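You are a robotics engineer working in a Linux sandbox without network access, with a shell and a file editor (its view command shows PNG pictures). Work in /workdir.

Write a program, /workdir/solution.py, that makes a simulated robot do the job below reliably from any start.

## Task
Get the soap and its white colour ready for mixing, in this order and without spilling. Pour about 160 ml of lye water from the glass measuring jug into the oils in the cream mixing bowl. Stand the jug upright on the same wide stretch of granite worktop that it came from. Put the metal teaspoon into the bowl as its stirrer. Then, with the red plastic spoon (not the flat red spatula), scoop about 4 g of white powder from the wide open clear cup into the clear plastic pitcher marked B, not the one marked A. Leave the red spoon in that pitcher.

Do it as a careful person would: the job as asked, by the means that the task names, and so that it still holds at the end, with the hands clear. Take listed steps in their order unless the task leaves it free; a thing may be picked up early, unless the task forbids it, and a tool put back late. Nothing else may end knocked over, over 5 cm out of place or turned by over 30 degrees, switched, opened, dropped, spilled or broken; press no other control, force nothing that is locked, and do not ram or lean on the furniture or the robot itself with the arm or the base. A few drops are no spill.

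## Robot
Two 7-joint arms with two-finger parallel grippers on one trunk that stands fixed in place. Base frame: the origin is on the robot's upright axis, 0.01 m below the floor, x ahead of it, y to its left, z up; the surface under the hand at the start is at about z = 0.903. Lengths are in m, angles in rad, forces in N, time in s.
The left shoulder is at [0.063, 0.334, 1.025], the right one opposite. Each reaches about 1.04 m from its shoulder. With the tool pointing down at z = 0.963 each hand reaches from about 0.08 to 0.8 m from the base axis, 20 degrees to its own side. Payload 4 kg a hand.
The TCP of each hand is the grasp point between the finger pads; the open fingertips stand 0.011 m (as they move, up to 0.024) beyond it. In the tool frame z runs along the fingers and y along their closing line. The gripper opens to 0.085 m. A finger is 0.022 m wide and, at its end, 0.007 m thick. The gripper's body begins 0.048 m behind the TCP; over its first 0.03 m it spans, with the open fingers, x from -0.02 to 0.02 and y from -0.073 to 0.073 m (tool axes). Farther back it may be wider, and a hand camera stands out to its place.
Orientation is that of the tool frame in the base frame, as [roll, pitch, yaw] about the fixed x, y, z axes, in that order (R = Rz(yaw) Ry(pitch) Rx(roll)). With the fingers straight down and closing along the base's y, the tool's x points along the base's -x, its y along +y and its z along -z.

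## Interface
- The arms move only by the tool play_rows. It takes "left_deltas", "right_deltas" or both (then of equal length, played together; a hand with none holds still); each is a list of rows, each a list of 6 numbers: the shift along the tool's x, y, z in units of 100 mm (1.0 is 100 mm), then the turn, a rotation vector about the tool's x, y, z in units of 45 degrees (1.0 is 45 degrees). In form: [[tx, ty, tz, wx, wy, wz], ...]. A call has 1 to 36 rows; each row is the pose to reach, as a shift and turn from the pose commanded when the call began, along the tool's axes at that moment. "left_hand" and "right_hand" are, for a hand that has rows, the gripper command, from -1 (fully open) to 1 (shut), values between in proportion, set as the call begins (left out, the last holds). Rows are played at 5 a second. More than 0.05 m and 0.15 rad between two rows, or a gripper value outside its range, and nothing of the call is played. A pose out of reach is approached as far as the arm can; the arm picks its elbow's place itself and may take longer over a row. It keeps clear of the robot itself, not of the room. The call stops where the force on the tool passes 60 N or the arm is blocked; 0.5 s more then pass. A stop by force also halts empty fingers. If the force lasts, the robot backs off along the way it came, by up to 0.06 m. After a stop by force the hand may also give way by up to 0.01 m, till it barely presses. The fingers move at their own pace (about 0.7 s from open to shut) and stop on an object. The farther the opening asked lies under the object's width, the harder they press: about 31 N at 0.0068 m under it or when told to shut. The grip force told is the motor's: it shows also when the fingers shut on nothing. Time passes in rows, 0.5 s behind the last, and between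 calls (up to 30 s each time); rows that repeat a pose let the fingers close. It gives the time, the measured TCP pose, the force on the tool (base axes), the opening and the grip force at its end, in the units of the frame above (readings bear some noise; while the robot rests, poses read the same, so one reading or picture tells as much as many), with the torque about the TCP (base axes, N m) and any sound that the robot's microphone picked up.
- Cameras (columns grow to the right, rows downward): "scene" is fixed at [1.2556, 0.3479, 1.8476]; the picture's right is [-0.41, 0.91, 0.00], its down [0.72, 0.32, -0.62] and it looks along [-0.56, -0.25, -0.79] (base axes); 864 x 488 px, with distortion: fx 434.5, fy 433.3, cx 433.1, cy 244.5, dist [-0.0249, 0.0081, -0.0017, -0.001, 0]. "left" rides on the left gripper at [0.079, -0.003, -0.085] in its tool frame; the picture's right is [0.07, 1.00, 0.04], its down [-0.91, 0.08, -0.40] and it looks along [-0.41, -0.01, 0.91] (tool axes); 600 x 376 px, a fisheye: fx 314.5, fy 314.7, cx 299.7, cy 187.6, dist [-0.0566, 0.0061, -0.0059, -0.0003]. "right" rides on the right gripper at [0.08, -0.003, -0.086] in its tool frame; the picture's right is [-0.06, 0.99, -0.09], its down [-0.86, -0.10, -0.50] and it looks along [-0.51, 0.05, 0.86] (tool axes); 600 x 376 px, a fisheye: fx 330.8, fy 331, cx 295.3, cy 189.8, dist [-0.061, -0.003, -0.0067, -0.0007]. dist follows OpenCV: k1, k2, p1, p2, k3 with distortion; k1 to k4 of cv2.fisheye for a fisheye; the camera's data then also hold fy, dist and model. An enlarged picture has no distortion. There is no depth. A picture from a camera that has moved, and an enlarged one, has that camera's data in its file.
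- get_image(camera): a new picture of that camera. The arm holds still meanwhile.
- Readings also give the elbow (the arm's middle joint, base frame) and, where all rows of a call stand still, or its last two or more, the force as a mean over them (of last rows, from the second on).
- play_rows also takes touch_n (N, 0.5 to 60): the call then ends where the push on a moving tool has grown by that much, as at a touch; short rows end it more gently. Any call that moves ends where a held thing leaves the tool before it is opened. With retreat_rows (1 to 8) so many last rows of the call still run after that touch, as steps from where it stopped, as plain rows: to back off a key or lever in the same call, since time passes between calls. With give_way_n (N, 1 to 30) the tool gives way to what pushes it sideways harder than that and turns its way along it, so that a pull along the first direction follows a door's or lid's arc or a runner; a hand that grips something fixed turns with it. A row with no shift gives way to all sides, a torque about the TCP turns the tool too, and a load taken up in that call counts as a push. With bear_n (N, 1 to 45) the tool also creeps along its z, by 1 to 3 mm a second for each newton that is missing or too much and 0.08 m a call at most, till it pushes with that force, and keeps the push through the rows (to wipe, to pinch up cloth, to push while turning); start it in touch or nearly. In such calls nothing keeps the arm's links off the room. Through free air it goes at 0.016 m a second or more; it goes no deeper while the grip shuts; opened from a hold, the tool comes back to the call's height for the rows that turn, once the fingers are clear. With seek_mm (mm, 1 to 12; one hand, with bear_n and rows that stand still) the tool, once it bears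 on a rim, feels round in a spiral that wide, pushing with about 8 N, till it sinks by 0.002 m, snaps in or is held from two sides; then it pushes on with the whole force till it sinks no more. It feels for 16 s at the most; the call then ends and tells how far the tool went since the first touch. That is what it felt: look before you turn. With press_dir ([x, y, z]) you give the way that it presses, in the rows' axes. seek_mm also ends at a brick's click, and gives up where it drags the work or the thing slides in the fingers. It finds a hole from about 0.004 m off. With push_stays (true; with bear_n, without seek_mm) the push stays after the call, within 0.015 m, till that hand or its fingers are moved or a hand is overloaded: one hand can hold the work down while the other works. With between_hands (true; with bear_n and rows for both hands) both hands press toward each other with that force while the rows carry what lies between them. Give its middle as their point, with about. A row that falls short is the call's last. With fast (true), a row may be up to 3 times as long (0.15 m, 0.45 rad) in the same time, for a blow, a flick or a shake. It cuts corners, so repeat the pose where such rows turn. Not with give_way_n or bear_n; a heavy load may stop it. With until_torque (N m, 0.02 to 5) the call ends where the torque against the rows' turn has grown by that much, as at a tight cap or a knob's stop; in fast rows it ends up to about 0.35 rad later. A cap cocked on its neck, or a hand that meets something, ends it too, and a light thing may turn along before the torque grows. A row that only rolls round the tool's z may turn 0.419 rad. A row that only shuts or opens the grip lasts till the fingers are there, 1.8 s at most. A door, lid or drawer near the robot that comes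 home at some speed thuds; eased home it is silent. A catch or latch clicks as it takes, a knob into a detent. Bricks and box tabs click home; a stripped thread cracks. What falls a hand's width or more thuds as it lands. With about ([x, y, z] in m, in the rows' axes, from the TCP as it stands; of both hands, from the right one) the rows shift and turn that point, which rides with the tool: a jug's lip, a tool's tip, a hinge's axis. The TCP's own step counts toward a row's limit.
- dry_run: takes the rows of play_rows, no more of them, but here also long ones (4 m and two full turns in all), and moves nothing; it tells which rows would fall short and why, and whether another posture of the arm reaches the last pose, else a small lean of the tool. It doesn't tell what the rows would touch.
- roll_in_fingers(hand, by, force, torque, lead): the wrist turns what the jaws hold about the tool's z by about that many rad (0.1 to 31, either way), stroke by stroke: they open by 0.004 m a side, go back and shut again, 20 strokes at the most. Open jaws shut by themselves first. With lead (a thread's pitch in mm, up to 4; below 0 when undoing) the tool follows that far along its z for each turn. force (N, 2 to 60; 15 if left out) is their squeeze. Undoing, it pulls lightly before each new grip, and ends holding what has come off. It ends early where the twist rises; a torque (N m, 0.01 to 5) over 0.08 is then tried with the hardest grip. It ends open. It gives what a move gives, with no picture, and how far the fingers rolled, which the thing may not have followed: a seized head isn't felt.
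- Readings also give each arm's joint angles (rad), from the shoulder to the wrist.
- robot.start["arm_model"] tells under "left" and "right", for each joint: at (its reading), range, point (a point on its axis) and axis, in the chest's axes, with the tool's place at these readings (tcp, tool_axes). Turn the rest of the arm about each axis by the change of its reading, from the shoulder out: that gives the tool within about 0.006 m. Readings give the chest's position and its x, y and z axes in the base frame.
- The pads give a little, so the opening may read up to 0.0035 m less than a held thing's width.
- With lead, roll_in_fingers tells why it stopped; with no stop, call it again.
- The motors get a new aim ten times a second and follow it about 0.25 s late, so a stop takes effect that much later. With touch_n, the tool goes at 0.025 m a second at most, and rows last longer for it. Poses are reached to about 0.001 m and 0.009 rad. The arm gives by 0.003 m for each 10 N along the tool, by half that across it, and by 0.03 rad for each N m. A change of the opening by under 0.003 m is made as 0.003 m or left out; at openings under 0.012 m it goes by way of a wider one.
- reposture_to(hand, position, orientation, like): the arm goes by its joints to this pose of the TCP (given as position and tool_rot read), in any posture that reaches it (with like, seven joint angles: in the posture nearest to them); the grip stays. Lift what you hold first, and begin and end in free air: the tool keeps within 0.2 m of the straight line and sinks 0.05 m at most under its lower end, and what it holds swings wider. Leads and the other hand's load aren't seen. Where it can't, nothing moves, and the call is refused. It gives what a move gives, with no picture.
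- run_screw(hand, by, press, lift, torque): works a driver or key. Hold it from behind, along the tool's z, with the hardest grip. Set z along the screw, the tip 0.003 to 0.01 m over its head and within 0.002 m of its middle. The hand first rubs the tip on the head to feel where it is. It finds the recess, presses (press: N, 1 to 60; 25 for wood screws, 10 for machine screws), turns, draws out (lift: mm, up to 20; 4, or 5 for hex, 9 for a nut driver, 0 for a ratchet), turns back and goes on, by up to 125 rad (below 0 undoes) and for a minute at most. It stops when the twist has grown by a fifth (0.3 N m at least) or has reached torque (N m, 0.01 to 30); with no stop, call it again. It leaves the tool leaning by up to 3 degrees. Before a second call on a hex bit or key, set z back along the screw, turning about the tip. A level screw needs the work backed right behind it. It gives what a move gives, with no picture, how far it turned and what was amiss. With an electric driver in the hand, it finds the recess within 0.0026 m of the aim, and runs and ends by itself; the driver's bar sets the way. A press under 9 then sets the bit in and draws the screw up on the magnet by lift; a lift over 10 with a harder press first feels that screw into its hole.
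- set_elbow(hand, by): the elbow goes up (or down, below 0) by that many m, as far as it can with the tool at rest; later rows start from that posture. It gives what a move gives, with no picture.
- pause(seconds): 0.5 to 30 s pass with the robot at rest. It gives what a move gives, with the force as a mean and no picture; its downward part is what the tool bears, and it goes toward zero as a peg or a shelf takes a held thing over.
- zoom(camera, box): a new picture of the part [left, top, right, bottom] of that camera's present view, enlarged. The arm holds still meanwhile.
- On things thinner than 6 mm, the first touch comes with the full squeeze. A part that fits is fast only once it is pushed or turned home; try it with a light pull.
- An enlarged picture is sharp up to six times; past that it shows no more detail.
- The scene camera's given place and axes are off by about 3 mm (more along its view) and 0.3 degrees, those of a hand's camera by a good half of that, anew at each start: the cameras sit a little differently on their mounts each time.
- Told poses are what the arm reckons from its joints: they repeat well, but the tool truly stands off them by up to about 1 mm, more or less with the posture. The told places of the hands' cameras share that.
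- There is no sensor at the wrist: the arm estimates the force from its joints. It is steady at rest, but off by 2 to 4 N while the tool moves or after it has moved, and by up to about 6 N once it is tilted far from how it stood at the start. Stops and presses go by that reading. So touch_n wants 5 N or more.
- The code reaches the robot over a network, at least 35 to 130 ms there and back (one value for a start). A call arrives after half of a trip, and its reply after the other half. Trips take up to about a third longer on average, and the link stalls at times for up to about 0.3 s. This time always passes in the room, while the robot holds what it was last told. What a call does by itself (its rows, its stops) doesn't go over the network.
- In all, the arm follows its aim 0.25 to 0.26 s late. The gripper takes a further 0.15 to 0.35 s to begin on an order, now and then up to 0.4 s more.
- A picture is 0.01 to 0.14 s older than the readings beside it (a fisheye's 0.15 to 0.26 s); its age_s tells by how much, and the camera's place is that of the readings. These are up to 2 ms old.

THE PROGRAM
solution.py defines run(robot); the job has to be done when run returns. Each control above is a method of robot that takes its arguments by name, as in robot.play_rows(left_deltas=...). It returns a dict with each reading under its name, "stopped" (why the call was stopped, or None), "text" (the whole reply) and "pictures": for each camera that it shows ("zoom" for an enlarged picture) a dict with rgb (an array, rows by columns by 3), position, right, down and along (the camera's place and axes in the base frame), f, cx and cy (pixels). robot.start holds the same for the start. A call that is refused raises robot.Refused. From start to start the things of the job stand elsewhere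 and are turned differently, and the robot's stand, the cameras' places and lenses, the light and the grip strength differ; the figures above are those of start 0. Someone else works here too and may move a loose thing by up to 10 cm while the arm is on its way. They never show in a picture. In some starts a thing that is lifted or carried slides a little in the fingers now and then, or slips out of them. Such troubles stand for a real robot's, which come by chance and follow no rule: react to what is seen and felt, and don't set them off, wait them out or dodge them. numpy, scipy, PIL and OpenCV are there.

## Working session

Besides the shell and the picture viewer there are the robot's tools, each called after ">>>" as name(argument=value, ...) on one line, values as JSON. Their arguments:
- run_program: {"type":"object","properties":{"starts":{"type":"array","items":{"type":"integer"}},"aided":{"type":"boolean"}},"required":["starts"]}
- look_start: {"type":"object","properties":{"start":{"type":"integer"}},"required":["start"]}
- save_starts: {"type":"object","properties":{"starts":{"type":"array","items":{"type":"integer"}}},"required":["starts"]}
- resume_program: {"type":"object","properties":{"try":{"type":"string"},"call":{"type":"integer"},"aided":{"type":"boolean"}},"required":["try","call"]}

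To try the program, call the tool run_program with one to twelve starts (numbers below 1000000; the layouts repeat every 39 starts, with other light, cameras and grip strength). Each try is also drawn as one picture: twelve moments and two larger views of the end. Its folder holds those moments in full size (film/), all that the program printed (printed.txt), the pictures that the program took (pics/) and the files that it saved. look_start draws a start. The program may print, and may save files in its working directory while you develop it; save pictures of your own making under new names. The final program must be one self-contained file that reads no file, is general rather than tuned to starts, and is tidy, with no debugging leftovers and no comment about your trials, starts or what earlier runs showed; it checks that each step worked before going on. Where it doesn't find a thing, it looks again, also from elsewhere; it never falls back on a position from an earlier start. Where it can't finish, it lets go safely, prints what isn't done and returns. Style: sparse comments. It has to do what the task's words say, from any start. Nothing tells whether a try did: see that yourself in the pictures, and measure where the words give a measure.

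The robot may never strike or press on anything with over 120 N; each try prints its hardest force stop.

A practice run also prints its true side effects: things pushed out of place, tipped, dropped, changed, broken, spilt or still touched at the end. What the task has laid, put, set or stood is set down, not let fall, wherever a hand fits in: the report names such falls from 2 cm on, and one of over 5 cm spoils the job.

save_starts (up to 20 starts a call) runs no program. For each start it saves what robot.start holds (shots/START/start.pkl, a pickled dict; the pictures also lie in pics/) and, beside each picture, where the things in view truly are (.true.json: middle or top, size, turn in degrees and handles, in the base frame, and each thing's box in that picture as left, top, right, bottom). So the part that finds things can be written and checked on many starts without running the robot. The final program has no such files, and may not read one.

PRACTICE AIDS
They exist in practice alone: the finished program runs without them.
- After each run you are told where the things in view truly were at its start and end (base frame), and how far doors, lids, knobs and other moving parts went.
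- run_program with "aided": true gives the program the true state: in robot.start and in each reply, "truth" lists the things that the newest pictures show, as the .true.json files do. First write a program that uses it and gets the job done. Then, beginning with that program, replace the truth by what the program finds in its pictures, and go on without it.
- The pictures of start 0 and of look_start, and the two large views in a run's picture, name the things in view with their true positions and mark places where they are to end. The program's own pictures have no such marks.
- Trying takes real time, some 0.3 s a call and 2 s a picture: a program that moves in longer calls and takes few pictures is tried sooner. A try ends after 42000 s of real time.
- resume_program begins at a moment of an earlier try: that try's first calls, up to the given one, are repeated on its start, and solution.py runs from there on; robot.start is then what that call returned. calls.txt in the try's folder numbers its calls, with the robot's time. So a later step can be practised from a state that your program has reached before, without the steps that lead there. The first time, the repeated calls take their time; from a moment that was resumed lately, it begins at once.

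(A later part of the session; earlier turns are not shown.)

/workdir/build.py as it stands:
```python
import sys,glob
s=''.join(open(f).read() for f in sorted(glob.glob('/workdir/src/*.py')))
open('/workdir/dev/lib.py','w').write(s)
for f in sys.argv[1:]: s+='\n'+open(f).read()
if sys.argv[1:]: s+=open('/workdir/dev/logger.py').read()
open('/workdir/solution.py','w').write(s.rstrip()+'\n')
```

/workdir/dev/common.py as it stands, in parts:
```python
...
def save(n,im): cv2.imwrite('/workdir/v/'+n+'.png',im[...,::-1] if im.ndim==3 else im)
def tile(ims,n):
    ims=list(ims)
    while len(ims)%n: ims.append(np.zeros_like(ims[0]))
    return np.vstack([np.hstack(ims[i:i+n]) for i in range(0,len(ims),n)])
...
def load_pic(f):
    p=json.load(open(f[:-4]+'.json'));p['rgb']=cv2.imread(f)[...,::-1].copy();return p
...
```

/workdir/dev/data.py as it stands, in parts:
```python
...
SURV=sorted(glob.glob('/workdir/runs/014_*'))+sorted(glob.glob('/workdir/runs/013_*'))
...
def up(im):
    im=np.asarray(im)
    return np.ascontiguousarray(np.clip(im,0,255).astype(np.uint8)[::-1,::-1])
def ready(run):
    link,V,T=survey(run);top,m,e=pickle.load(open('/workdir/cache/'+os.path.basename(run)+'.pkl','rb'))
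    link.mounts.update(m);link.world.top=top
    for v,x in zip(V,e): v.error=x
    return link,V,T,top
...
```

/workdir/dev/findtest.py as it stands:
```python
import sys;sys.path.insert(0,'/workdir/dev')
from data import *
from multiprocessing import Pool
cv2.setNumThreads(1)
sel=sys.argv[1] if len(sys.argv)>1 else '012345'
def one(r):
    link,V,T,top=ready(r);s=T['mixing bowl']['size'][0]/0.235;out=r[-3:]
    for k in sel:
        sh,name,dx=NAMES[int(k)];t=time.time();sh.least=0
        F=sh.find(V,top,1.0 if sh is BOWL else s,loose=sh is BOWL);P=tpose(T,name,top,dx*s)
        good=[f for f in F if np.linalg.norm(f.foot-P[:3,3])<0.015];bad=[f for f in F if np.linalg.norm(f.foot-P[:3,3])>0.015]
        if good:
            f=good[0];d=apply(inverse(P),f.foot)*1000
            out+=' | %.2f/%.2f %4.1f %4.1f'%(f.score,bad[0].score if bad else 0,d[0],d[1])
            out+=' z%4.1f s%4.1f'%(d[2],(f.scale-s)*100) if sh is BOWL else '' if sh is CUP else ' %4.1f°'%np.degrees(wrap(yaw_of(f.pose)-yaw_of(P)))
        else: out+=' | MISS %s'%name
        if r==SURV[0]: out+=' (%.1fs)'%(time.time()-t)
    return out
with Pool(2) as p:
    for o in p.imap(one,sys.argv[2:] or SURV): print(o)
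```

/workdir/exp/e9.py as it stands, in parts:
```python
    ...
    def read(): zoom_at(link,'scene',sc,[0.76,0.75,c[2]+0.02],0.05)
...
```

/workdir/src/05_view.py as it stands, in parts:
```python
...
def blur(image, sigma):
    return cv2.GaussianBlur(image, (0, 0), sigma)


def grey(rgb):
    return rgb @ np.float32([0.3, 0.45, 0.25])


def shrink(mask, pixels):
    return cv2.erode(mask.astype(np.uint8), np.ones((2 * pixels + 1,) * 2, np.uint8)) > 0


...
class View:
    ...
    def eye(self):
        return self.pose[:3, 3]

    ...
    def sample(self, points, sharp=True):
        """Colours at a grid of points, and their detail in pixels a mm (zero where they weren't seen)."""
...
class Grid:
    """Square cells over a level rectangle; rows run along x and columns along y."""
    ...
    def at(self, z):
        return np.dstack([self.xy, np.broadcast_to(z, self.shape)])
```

View /workdir/start0/pics/000_scene.png

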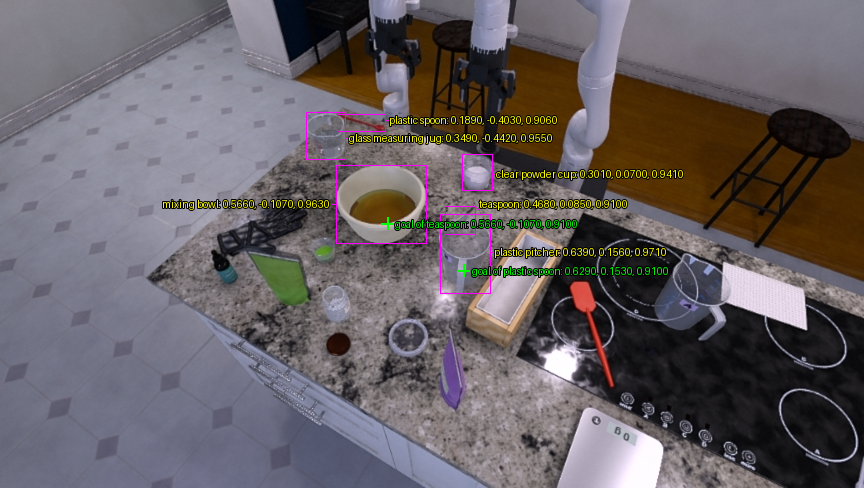

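```bash
cd /workdir && python3 build.py && cat > /tmp/t.py <<'E'
import sys;sys.path.insert(0,'/workdir/dev')
from data import *
link,V,T,top=ready(SURV[0])
for k,t in T.items(): print(k,t['centre'],t['size'],t['yaw'])
ims=[]
for r in SURV:
    link,V,T,top=ready(r)
    ims.append(V[0].whole.rgb[70:400,130:620])
save('a',tile(ims,4))
E
python3 /tmp/t.py; time python3 dev/findtest.py
```

```text
glass measuring jug [0.349, -0.441, 0.955] [0.169, 0.118, 0.104] 67.0
mixing bowl [0.566, -0.107, 0.963] [0.235, 0.235, 0.121] 175.0
teaspoon [0.468, 0.085, 0.91] [0.137, 0.028, 0.014] -15.0
plastic spoon [0.189, -0.402, 0.906] [0.193, 0.027, 0.01] 87.0
clear powder cup [0.301, 0.07, 0.941] [0.085, 0.084, 0.077] -117.0
plastic pitcher [0.639, 0.156, 0.971] [0.179, 0.12, 0.138] -163.0
wooden soap mould [0.643, 0.297, 0.947] [0.283, 0.11, 0.088] 171.0
t39 | 0.59/0.09 -0.8  0.1 z-0.1 s 0.1 (5.8s) | 1.22/0.62 -0.5 -0.2  1.3° (1.2s) | 1.52/0.70 -0.3 -0.6 -0.3° (1.3s) | 0.42/0.18 -0.0 -0.0 (2.3s) | 0.32/0.17 -0.7 -0.2  0.2° (2.9s) | 0.62/0.25 -0.4 -1.0  0.3° (1.9s)
t40 | 0.63/0.09  0.8 -0.2 z-0.2 s 0.0 | 1.43/0.21  0.2  0.5  0.2° | 1.55/0.20  0.6 -0.1 -0.4° | 0.54/0.19  0.2 -0.8 | 0.35/0.15  0.4 -0.2 -0.5° | 0.70/0.17 -1.6 -0.3 -0.3°
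t41 | 0.62/0.11  0.0  0.9 z-0.3 s-0.2 | 1.16/0.61  1.2  0.1 -0.4° | 1.73/0.20  0.4 -0.2  0.1° | 0.49/0.30  0.4  0.2 | 0.30/0.19  1.9 -0.3 -0.2° | 0.74/0.26 -1.2 -0.9 -0.0°
t44 | 0.57/0.17 -0.4  0.9 z-0.1 s-0.1 | 1.48/0.50  0.2 -0.9  0.2° | 1.61/0.22 -0.4  0.2 -0.3° | 0.50/0.16  0.8 -0.4 | 0.34/0.14 -1.1  0.5 -0.3° | 0.71/0.17 -1.4 -0.6  0.3°
t48 | 0.57/0.10  0.1 -0.4 z-0.8 s-0.1 | 1.23/0.21  0.6  0.3  1.1° | 1.45/0.22  0.8  0.5  0.3° | 0.50/0.24  0.5  0.0 | 0.27/0.24  1.6  0.8 -2.0° | 0.58/0.15 -0.2 -1.0  0.1°
t50 | 0.60/0.11 -1.3  0.4 z-0.1 s-0.2 | 1.41/0.64 -0.2 -0.0  0.6° | 1.55/0.24 -0.1 -0.3 -0.5° | 0.44/0.14  0.6  0.6 | 0.32/0.17  0.9 -0.5  0.4° | 0.58/0.17 -0.1 -0.6  0.5°
t52 | 0.59/0.09 -0.7 -0.1 z-0.5 s-0.0 | 1.45/0.50 -0.0 -0.1 -0.1° | 1.55/0.23 -0.3  0.0 -0.3° | 0.46/0.18 -0.2  0.2 | 0.39/0.19  0.6 -0.2  0.0° | 0.62/0.17 -0.6 -1.4  0.3°
t53 | 0.60/0.17  0.6  0.2 z-0.5 s 0.2 | 1.42/0.48  0.7 -0.2  0.7° | 1.75/0.22 -0.3 -0.1  1.1° | 0.51/0.12 -0.8  0.2 | 0.26/0.15  1.5 -0.0  1.0° | 0.72/0.18 -0.5 -0.1  0.0°
t56 | 0.51/0.09  0.7  0.4 z 0.2 s-0.1 | 1.24/0.30 -0.1 -0.2 -0.1° | 1.30/0.39  0.3 -0.4 -0.6° | 0.37/0.22  1.1  0.6 | 0.25/0.18 -2.5 -0.7  2.0° | 0.61/0.15 -1.3  0.5  0.3°
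t58 | 0.60/0.16 -0.1 -0.2 z-0.1 s-0.1 | 1.45/0.19 -0.5 -0.1  0.1° | 1.27/0.22  0.3  0.1  0.1° | 0.53/0.15  0.1  0.3 | 0.18/0.17 -3.5  0.2  0.9° | 0.60/0.14 -1.6  0.2  0.1°
t59 | 0.58/0.11 -0.3  0.2 z-0.4 s-0.2 | 1.50/0.54  0.5 -0.0  0.0° | 1.69/0.19 -0.2  0.2  0.2° | 0.52/0.13 -0.6  0.5 | 0.35/0.16 -1.7 -0.6 -0.3° | 0.63/0.16 -0.3 -0.4  0.3°
t63 | 0.62/0.09  0.9 -0.1 z-0.1 s-0.3 | 1.41/0.43 -0.1  0.2  0.7° | 1.52/0.33  0.8 -0.9  1.3° | 0.57/0.14 -1.3  0.1 | 0.31/0.17 -4.3 -0.7 -0.2° | 0.61/0.20 -1.2 -0.5 -0.3°
t16 | 0.59/0.13 -1.1 -0.4 z-0.2 s-0.0 | 0.90/0.39 -0.1  0.1  1.8° | 1.48/0.28  0.3 -1.1 -0.5° | 0.47/0.20  1.0  0.7 | 0.22/0.18 -3.0  0.8  0.6° | 0.53/0.17  0.7 -0.6 -1.1°
rt7 | 0.61/0.09  0.0 -0.9 z-0.4 s-0.2 | 1.35/0.25 -0.2  1.3  0.5° | 1.58/0.48 -0.3  0.4  0.3° | 0.52/0.14 -0.5 -0.4 | 0.32/0.18  1.4 -1.1 -0.1° | 0.64/0.16 -1.6  1.0  0.3°Traceback (most recent call last):
  File "/tmp/t.py", line 4, in <module>
    for k,t in T.items(): print(k,t['centre'],t['size'],t['yaw'])
                                  ~^^^^^^^^^^
KeyError: 'centre'

real	1m53.333s
user	3m39.064s
sys	0m4.806s
```

View /workdir/v/a.png

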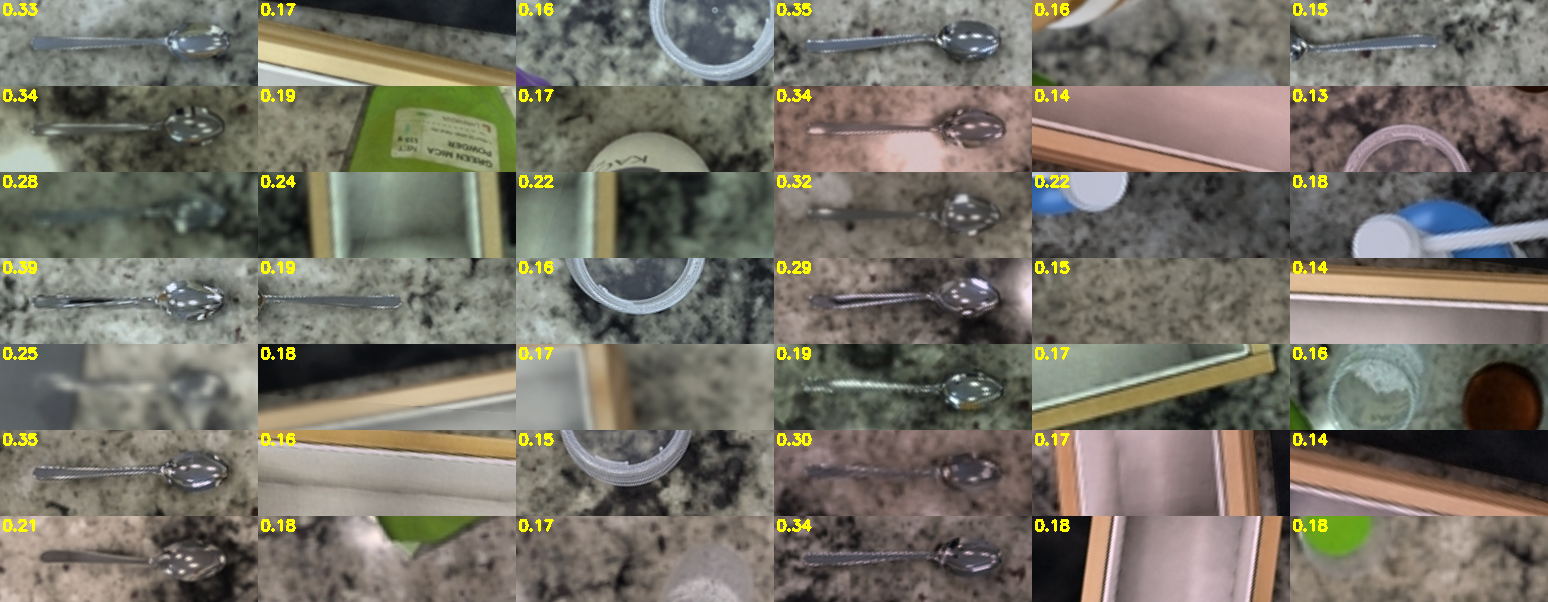

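```bash
cd /workdir && cat > /tmp/t.py <<'E'
import sys;sys.path.insert(0,'/workdir/dev')
from data import *
ims=[]
for r in SURV[:12]:
    ims.append(load_pic(r+'/pics/000_scene.png')['rgb'][70:400,130:620])
save('a',tile(ims,4))
E
python3 /tmp/t.py
```

```text
(no output)
```

View /workdir/v/a.png

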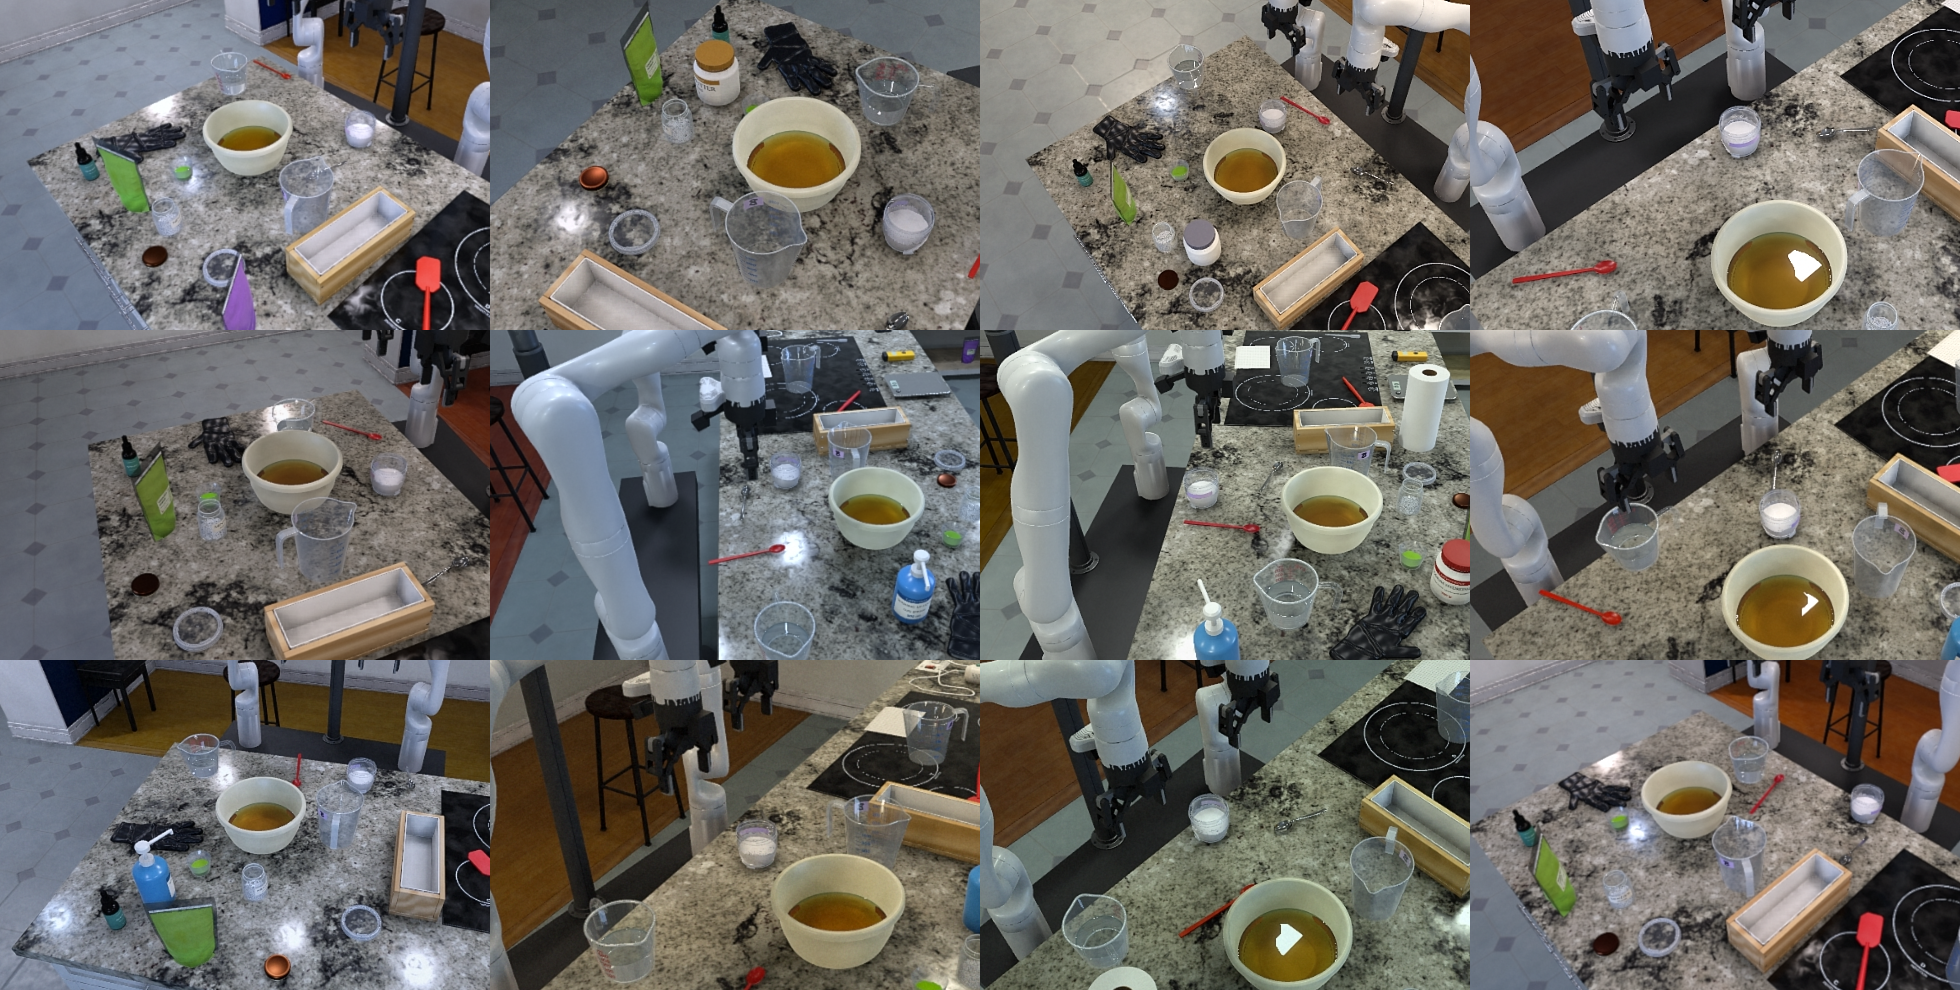

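```bash
cd /workdir && cat > /tmp/c.py <<'E'
import sys;sys.path.insert(0,'/workdir/dev')
from data import *
import itertools
def bare(views, grid, top):
    points = grid.at(top)
    lights, seen = [], []
    for v in views:
        rgb, detail = v.sample(points, sharp=False)
        lights.append(np.log(blur(rgb,1.0)+25)); seen.append(shrink(detail>0.15,3))
    free=[np.zeros(grid.shape,np.float32) for v in views]
    G=[np.stack(np.gradient(grey(l))) for l in lights]
    for a,b in itertools.combinations(range(len(views)),2):
        ra,rb=points-views[a].eye,points-views[b].eye
        par=ra[...,:2]/ra[...,2:]-rb[...,:2]/rb[...,2:]
        n=np.linalg.norm(par,axis=-1);u=np.float32(np.moveaxis(par/n[...,None],2,0))
        p,q=(G[a]*u).sum(0),(G[b]*u).sum(0)
        ncc=2*blur(p*q,2.5)/(blur(p*p+q*q,2.5)+1e-5)*(seen[a]&seen[b]&(n>0.25))
        free[a]=np.maximum(free[a],ncc);free[b]=np.maximum(free[b],ncc)
    return free,lights,seen
r=SURV[int(sys.argv[1])]
link,V,T,top=ready(r)
g=Grid((0.0,-0.75),(1.1,0.8),0.003)
t=time.time();F,L,S=bare(V,g,top);print(time.time()-t)
ims=[]
for k in (0,2,3,4,6,7):
    ims+=[up((np.exp(L[k])-25)*S[k][...,None]),up(np.dstack([np.clip((F[k]-0.4)/0.6,0,1)*255]*2+[(F[k]>0.75)*255]))]
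save('a',tile(ims,4))
E
python3 /tmp/c.py 6
```

```text
0.4559931755065918
```

View /workdir/v/a.png

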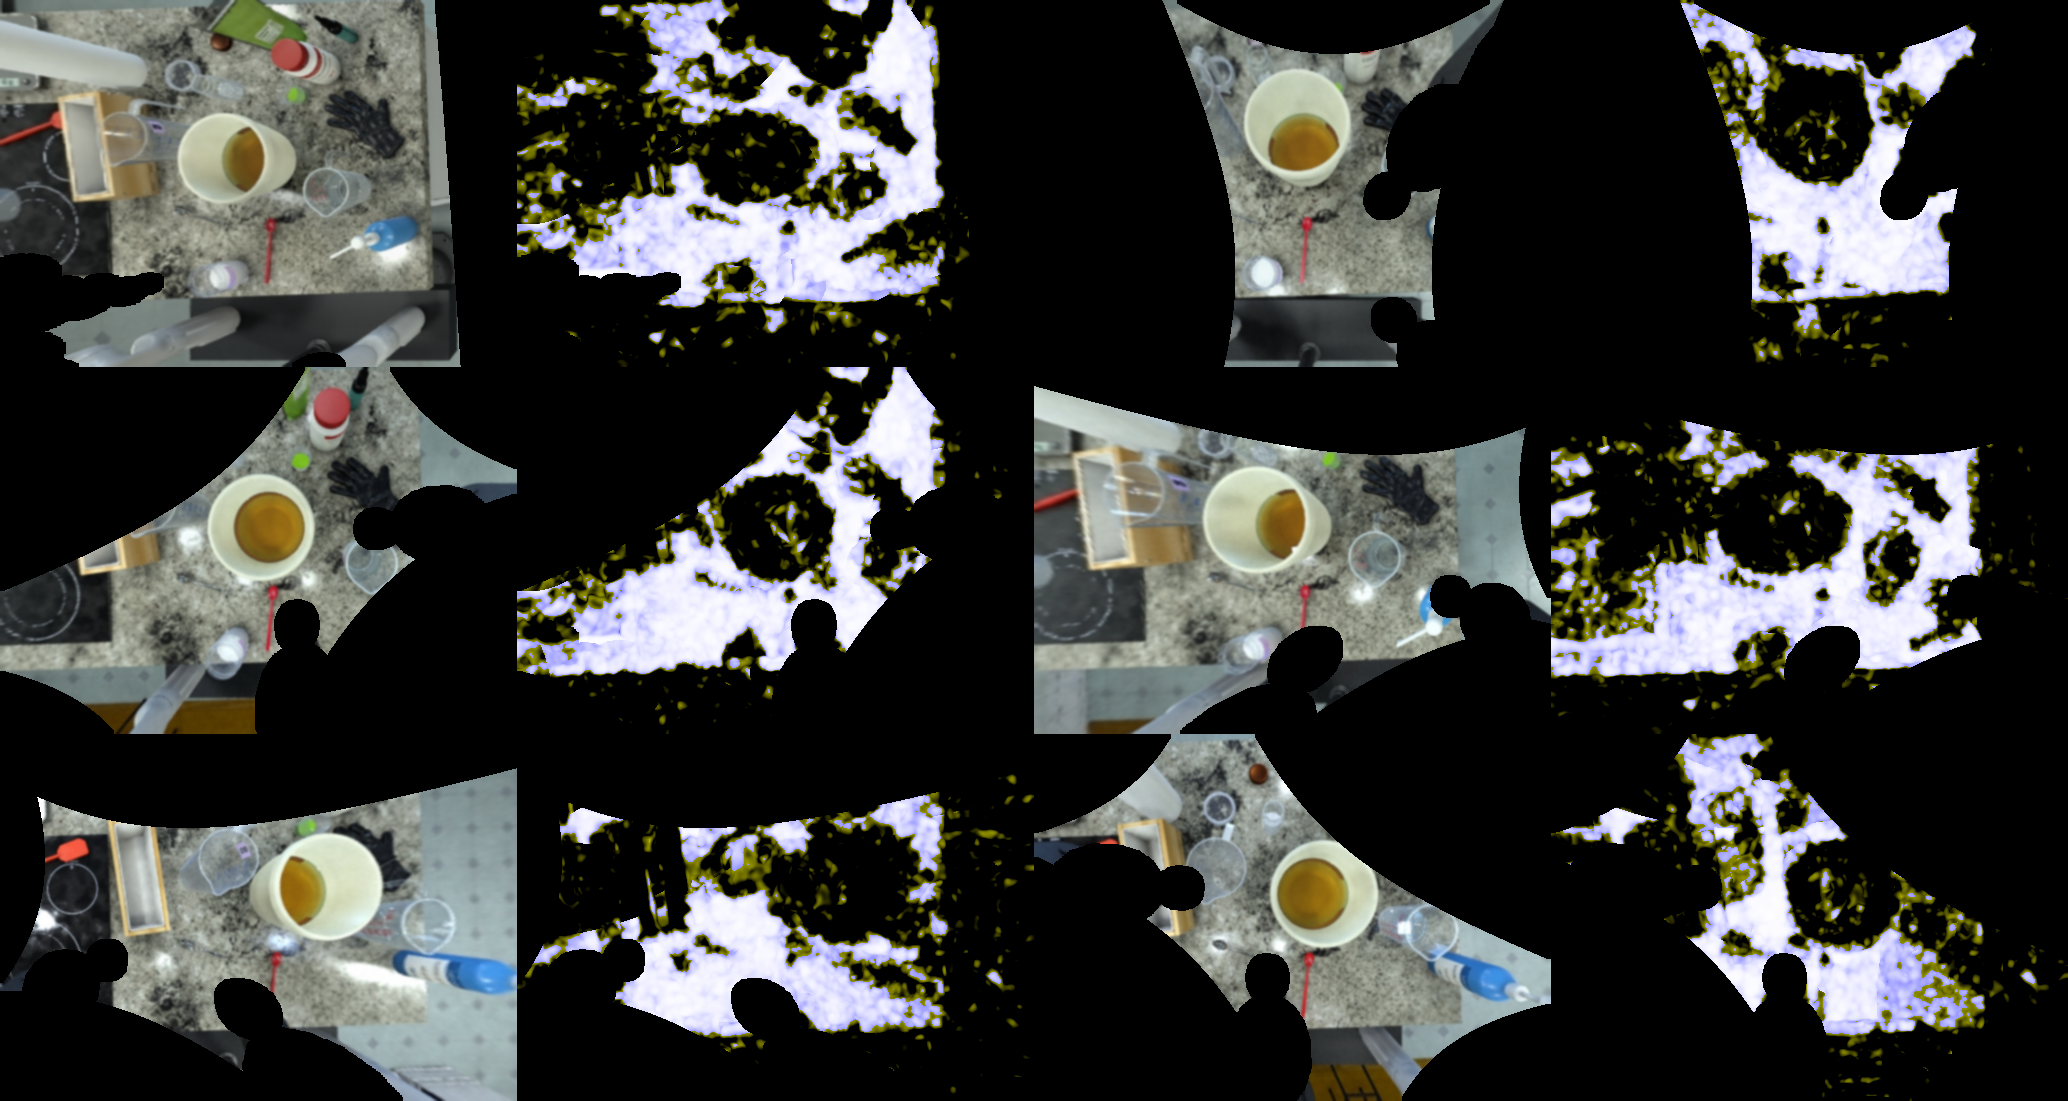

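```bash
cd /workdir
cat > dev/carve.py <<'E'
import sys;sys.path.insert(0,'/workdir/dev')
from data import *
import itertools
from multiprocessing import Pool
cv2.setNumThreads(1)
def bare(views, grid, top):
    """For each view, where it shows the bare worktop: there another view shows the same pattern."""
    points = grid.at(top)
    layers = []
    for view in views:
        rgb, detail = view.sample(points, sharp=False)
        rays = np.float32(points - view.eye)
        light = np.log(blur(grey(rgb), 1.0) + 25)
        layers.append((np.dstack(np.gradient(light)), rays[..., :2] / rays[..., 2:], shrink(detail > 0.15, 2)))
    likeness = np.zeros((len(views), *grid.shape), np.float32)
    for a, b in itertools.combinations(range(len(views)), 2):
        parallax = layers[a][1] - layers[b][1]
        length = np.linalg.norm(parallax, axis=2) + 1e-6
        p, q = (np.einsum("ijk,ijk->ij", layers[k][0], parallax) / length for k in (a, b))
        pp,qq=blur(p*p,2.5),blur(q*q,2.5)
        match = blur(p * q, 2.5) / (np.sqrt(pp*qq) + 1e-5) * (layers[a][2] & layers[b][2] & (length > 0.25))
        likeness[[a, b]] = np.maximum(likeness[[a, b]], match)
    return [ndimage.binary_propagation(blur(layer, 4) > 0.8, mask=blur(layer, 1.5) > 0.72) for layer in likeness]
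def carve(views,grid,top):
    masks=bare(views,grid,top)
    anyf=np.any(masks,axis=0)
    inside=np.zeros(grid.shape,np.uint8)
    cv2.fillConvexPoly(inside,np.int32(cv2.boxPoints(cv2.minAreaRect(cv2.findNonZero(np.uint8(np.sum(masks,axis=0)>1))))),1)
    standing=shrink(inside,4)&~anyf
    height=np.zeros(grid.shape,np.float32)
    for z in np.arange(0.01,0.265,0.01):
        height[standing]=z
        for view,mask in zip(views,masks):
            k=(view.eye[2]-top)/(view.eye[2]-top-z);c=(view.eye[:2]-grid.low)[::-1]/grid.cell
            standing&=cv2.warpAffine(np.uint8(mask),np.c_[np.eye(2)*k,c*(1-k)],grid.shape[::-1],flags=cv2.WARP_INVERSE_MAP|cv2.INTER_NEAREST)==0
    return height
def one(r):
    link,V,T,top=ready(r)
    g=Grid((0.0,-0.75),(1.1,0.8),0.003)
    t=time.time();H=carve(V,g,top);t=time.time()-t
    S=[v.sample(g.at(top+0.03),False) for v in V]
    W=np.array([(s[1]>0)*np.exp(-60*np.linalg.norm(g.xy-v.eye[:2],axis=2))*(1e-6 if v.camera=='scene' else 1) for s,v in zip(S,V)])
    im=(np.array([s[0] for s in S])*W[...,None]).sum(0)/(W.sum(0)[...,None]+1e-60)
    return [up(im),up(cv2.applyColorMap(np.uint8(H/0.26*255),cv2.COLORMAP_TURBO)[...,::-1])]
if __name__=='__main__':
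    a=int(sys.argv[1])
    with Pool(2) as p: save('a',tile(sum(p.map(one,SURV[a:a+6]),[]),4))
E
python3 dev/carve.py 5
```

```text
(no output)
```

View /workdir/v/a.png

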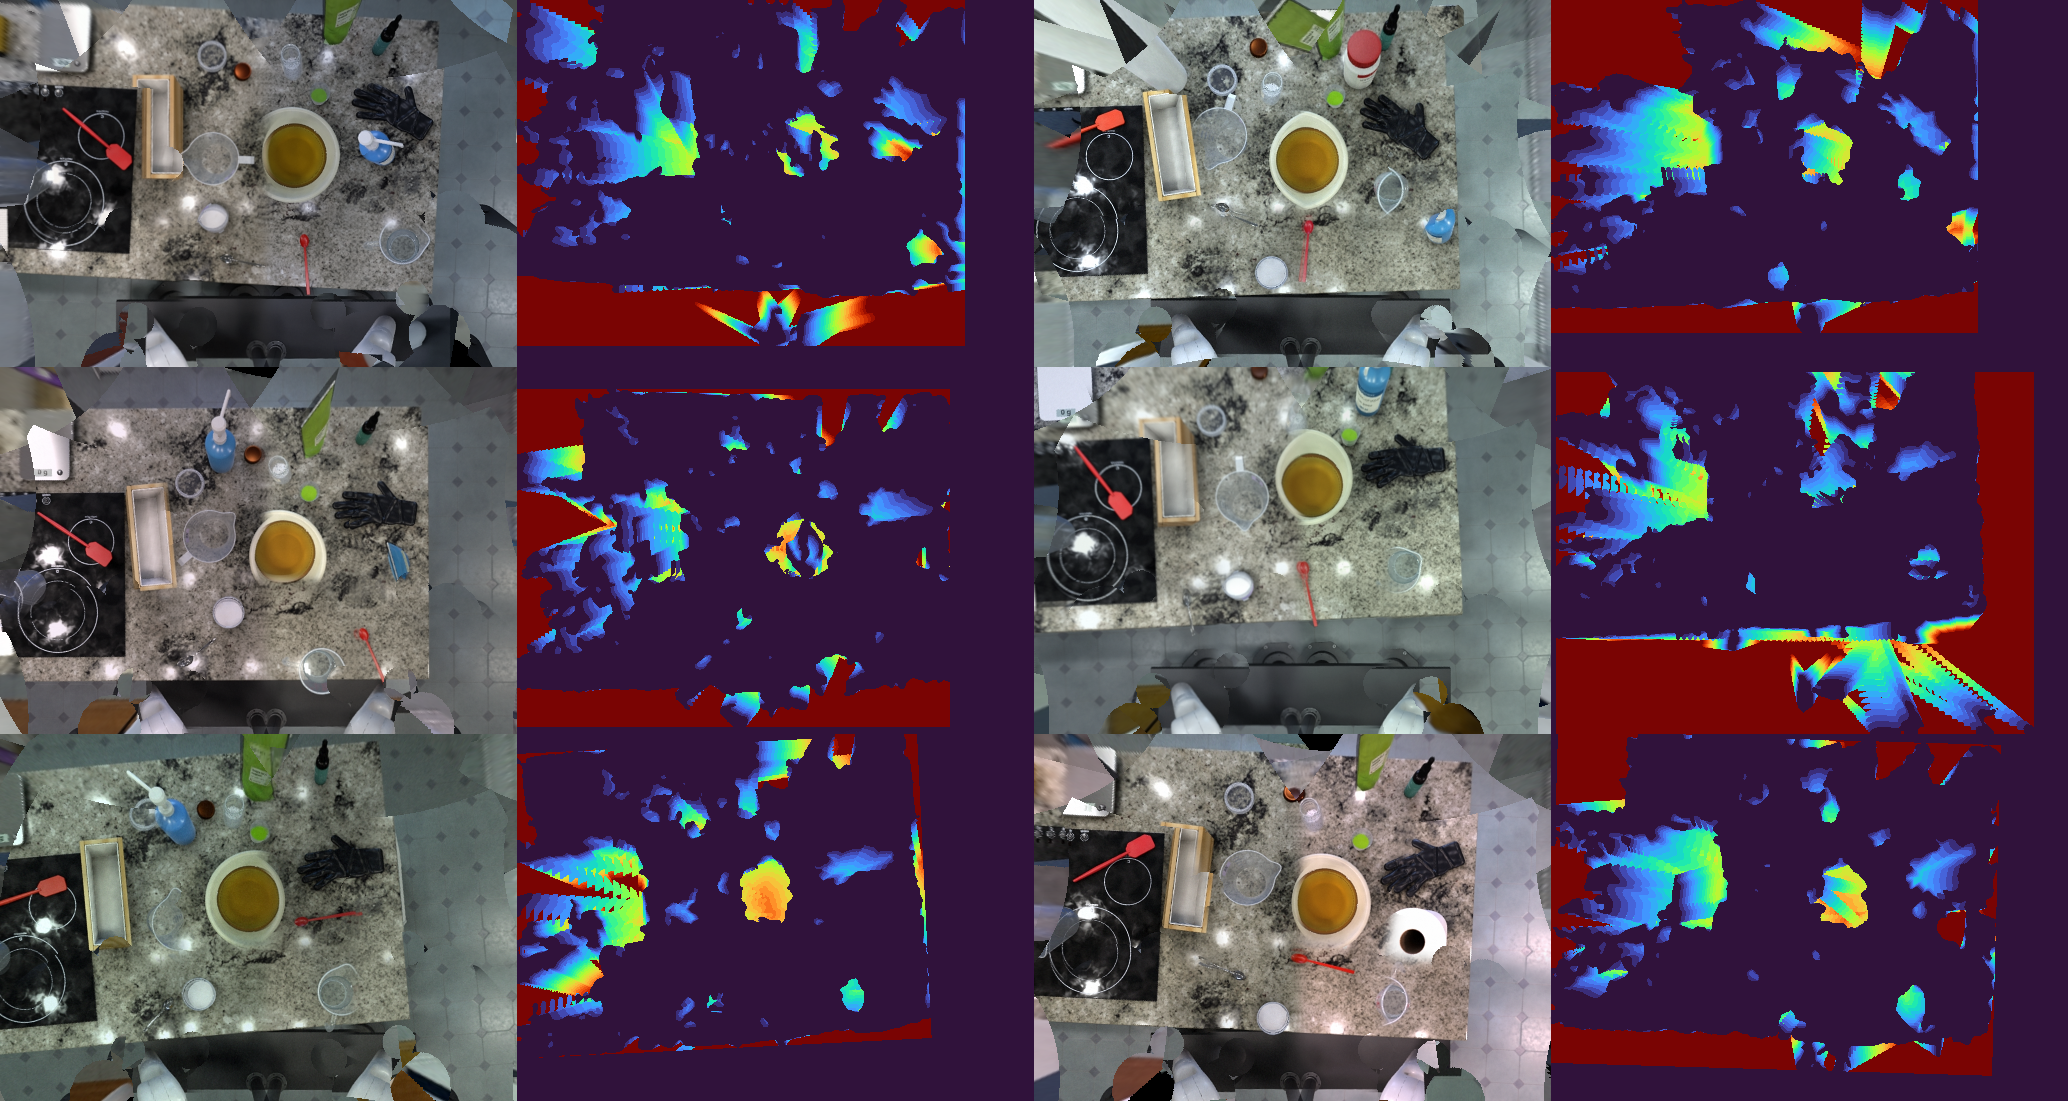

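```bash
cd /workdir && python3 - <<'E'
s=open('dev/carve.py').read()
a=s.index('def bare');b=s.index('def one')
new='''def bare(views, grid, top):
    """For each view, where it shows bare granite (another view shows the same pattern there) and where the hob."""
    points = grid.at(top)
    lights, slopes, seen = [], [], []
    for view in views:
        rgb, detail = view.sample(points, sharp=False)
        rays = np.float32(points - view.eye)
        lights.append(np.log(blur(rgb, 1.0) + 25))
        slopes.append(rays[..., :2] / rays[..., 2:])
        seen.append(shrink(detail > 0.15, 2))
    grains = [np.tanh(np.dstack(np.gradient(grey(light))) / 0.05) for light in lights]
    likeness = np.zeros((len(views), *grid.shape), np.float32)
    for a, b in itertools.combinations(range(len(views)), 2):
        parallax = slopes[a] - slopes[b]
        length = np.linalg.norm(parallax, axis=2) + 1e-6
        p, q = (np.einsum("ijk,ijk->ij", grains[k], parallax) / length for k in (a, b))
        p, q = p - blur(p, 3), q - blur(q, 3)
        match = 2 * blur(p * q, 3) / (blur(p * p + q * q, 3) + 0.004) * (seen[a] & seen[b] & (length > 0.25))
        likeness[[a, b]] = np.maximum(likeness[[a, b]], match)
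    granite, hob = [], []
    for light, layer, known in zip(lights, likeness, seen):
        sure = shrink(layer > 0.75, 3)
        light = light - (np.median(light[sure], axis=0) if sure.any() else 0)
        plain = known & (np.ptp(light, axis=2) < 0.15)
        granite.append(shrink(ndimage.binary_propagation(sure & plain, mask=(layer > 0.6) & plain), 1))
        hob.append(shrink(cv2.medianBlur(np.uint8(known & (grey(light) < -0.6)), 15), 2))
    return np.array(granite), np.array(hob)
def carve(views,grid,top):
    granite,hob=bare(views,grid,top)
    labels=ndimage.label(granite.any(axis=0))[0]
    main=np.uint8(labels==1+np.bincount(labels.ravel())[1:].argmax())
    inside=cv2.fillConvexPoly(np.zeros_like(main),np.int32(cv2.boxPoints(cv2.minAreaRect(cv2.findNonZero(main)))),1)
    masks=granite|(hob&(hob.sum(axis=0)>1)&(inside>0))
    foot=shrink(inside,6)
    height,count=np.zeros((2,*grid.shape),np.float32)
    for n,z in enumerate(np.arange(0.01,0.265,0.01)):
        solid=foot.copy()
        for view,mask in zip(views,masks):
            k=(view.eye[2]-top)/(view.eye[2]-top-z+0.01);c=(view.eye[:2]-grid.low)[::-1]/grid.cell
            solid&=cv2.warpAffine(np.uint8(mask),np.c_[np.eye(2)*k,c*(1-k)],grid.shape[::-1],flags=cv2.WARP_INVERSE_MAP|cv2.INTER_NEAREST)==0
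        count+=solid
        height[solid&(count>0.7*(n+1))]=z
    return height
'''
open('dev/carve.py','w').write(s[:a]+new+s[b:])
E
python3 dev/carve.py 5
```

```text
(no output)
```

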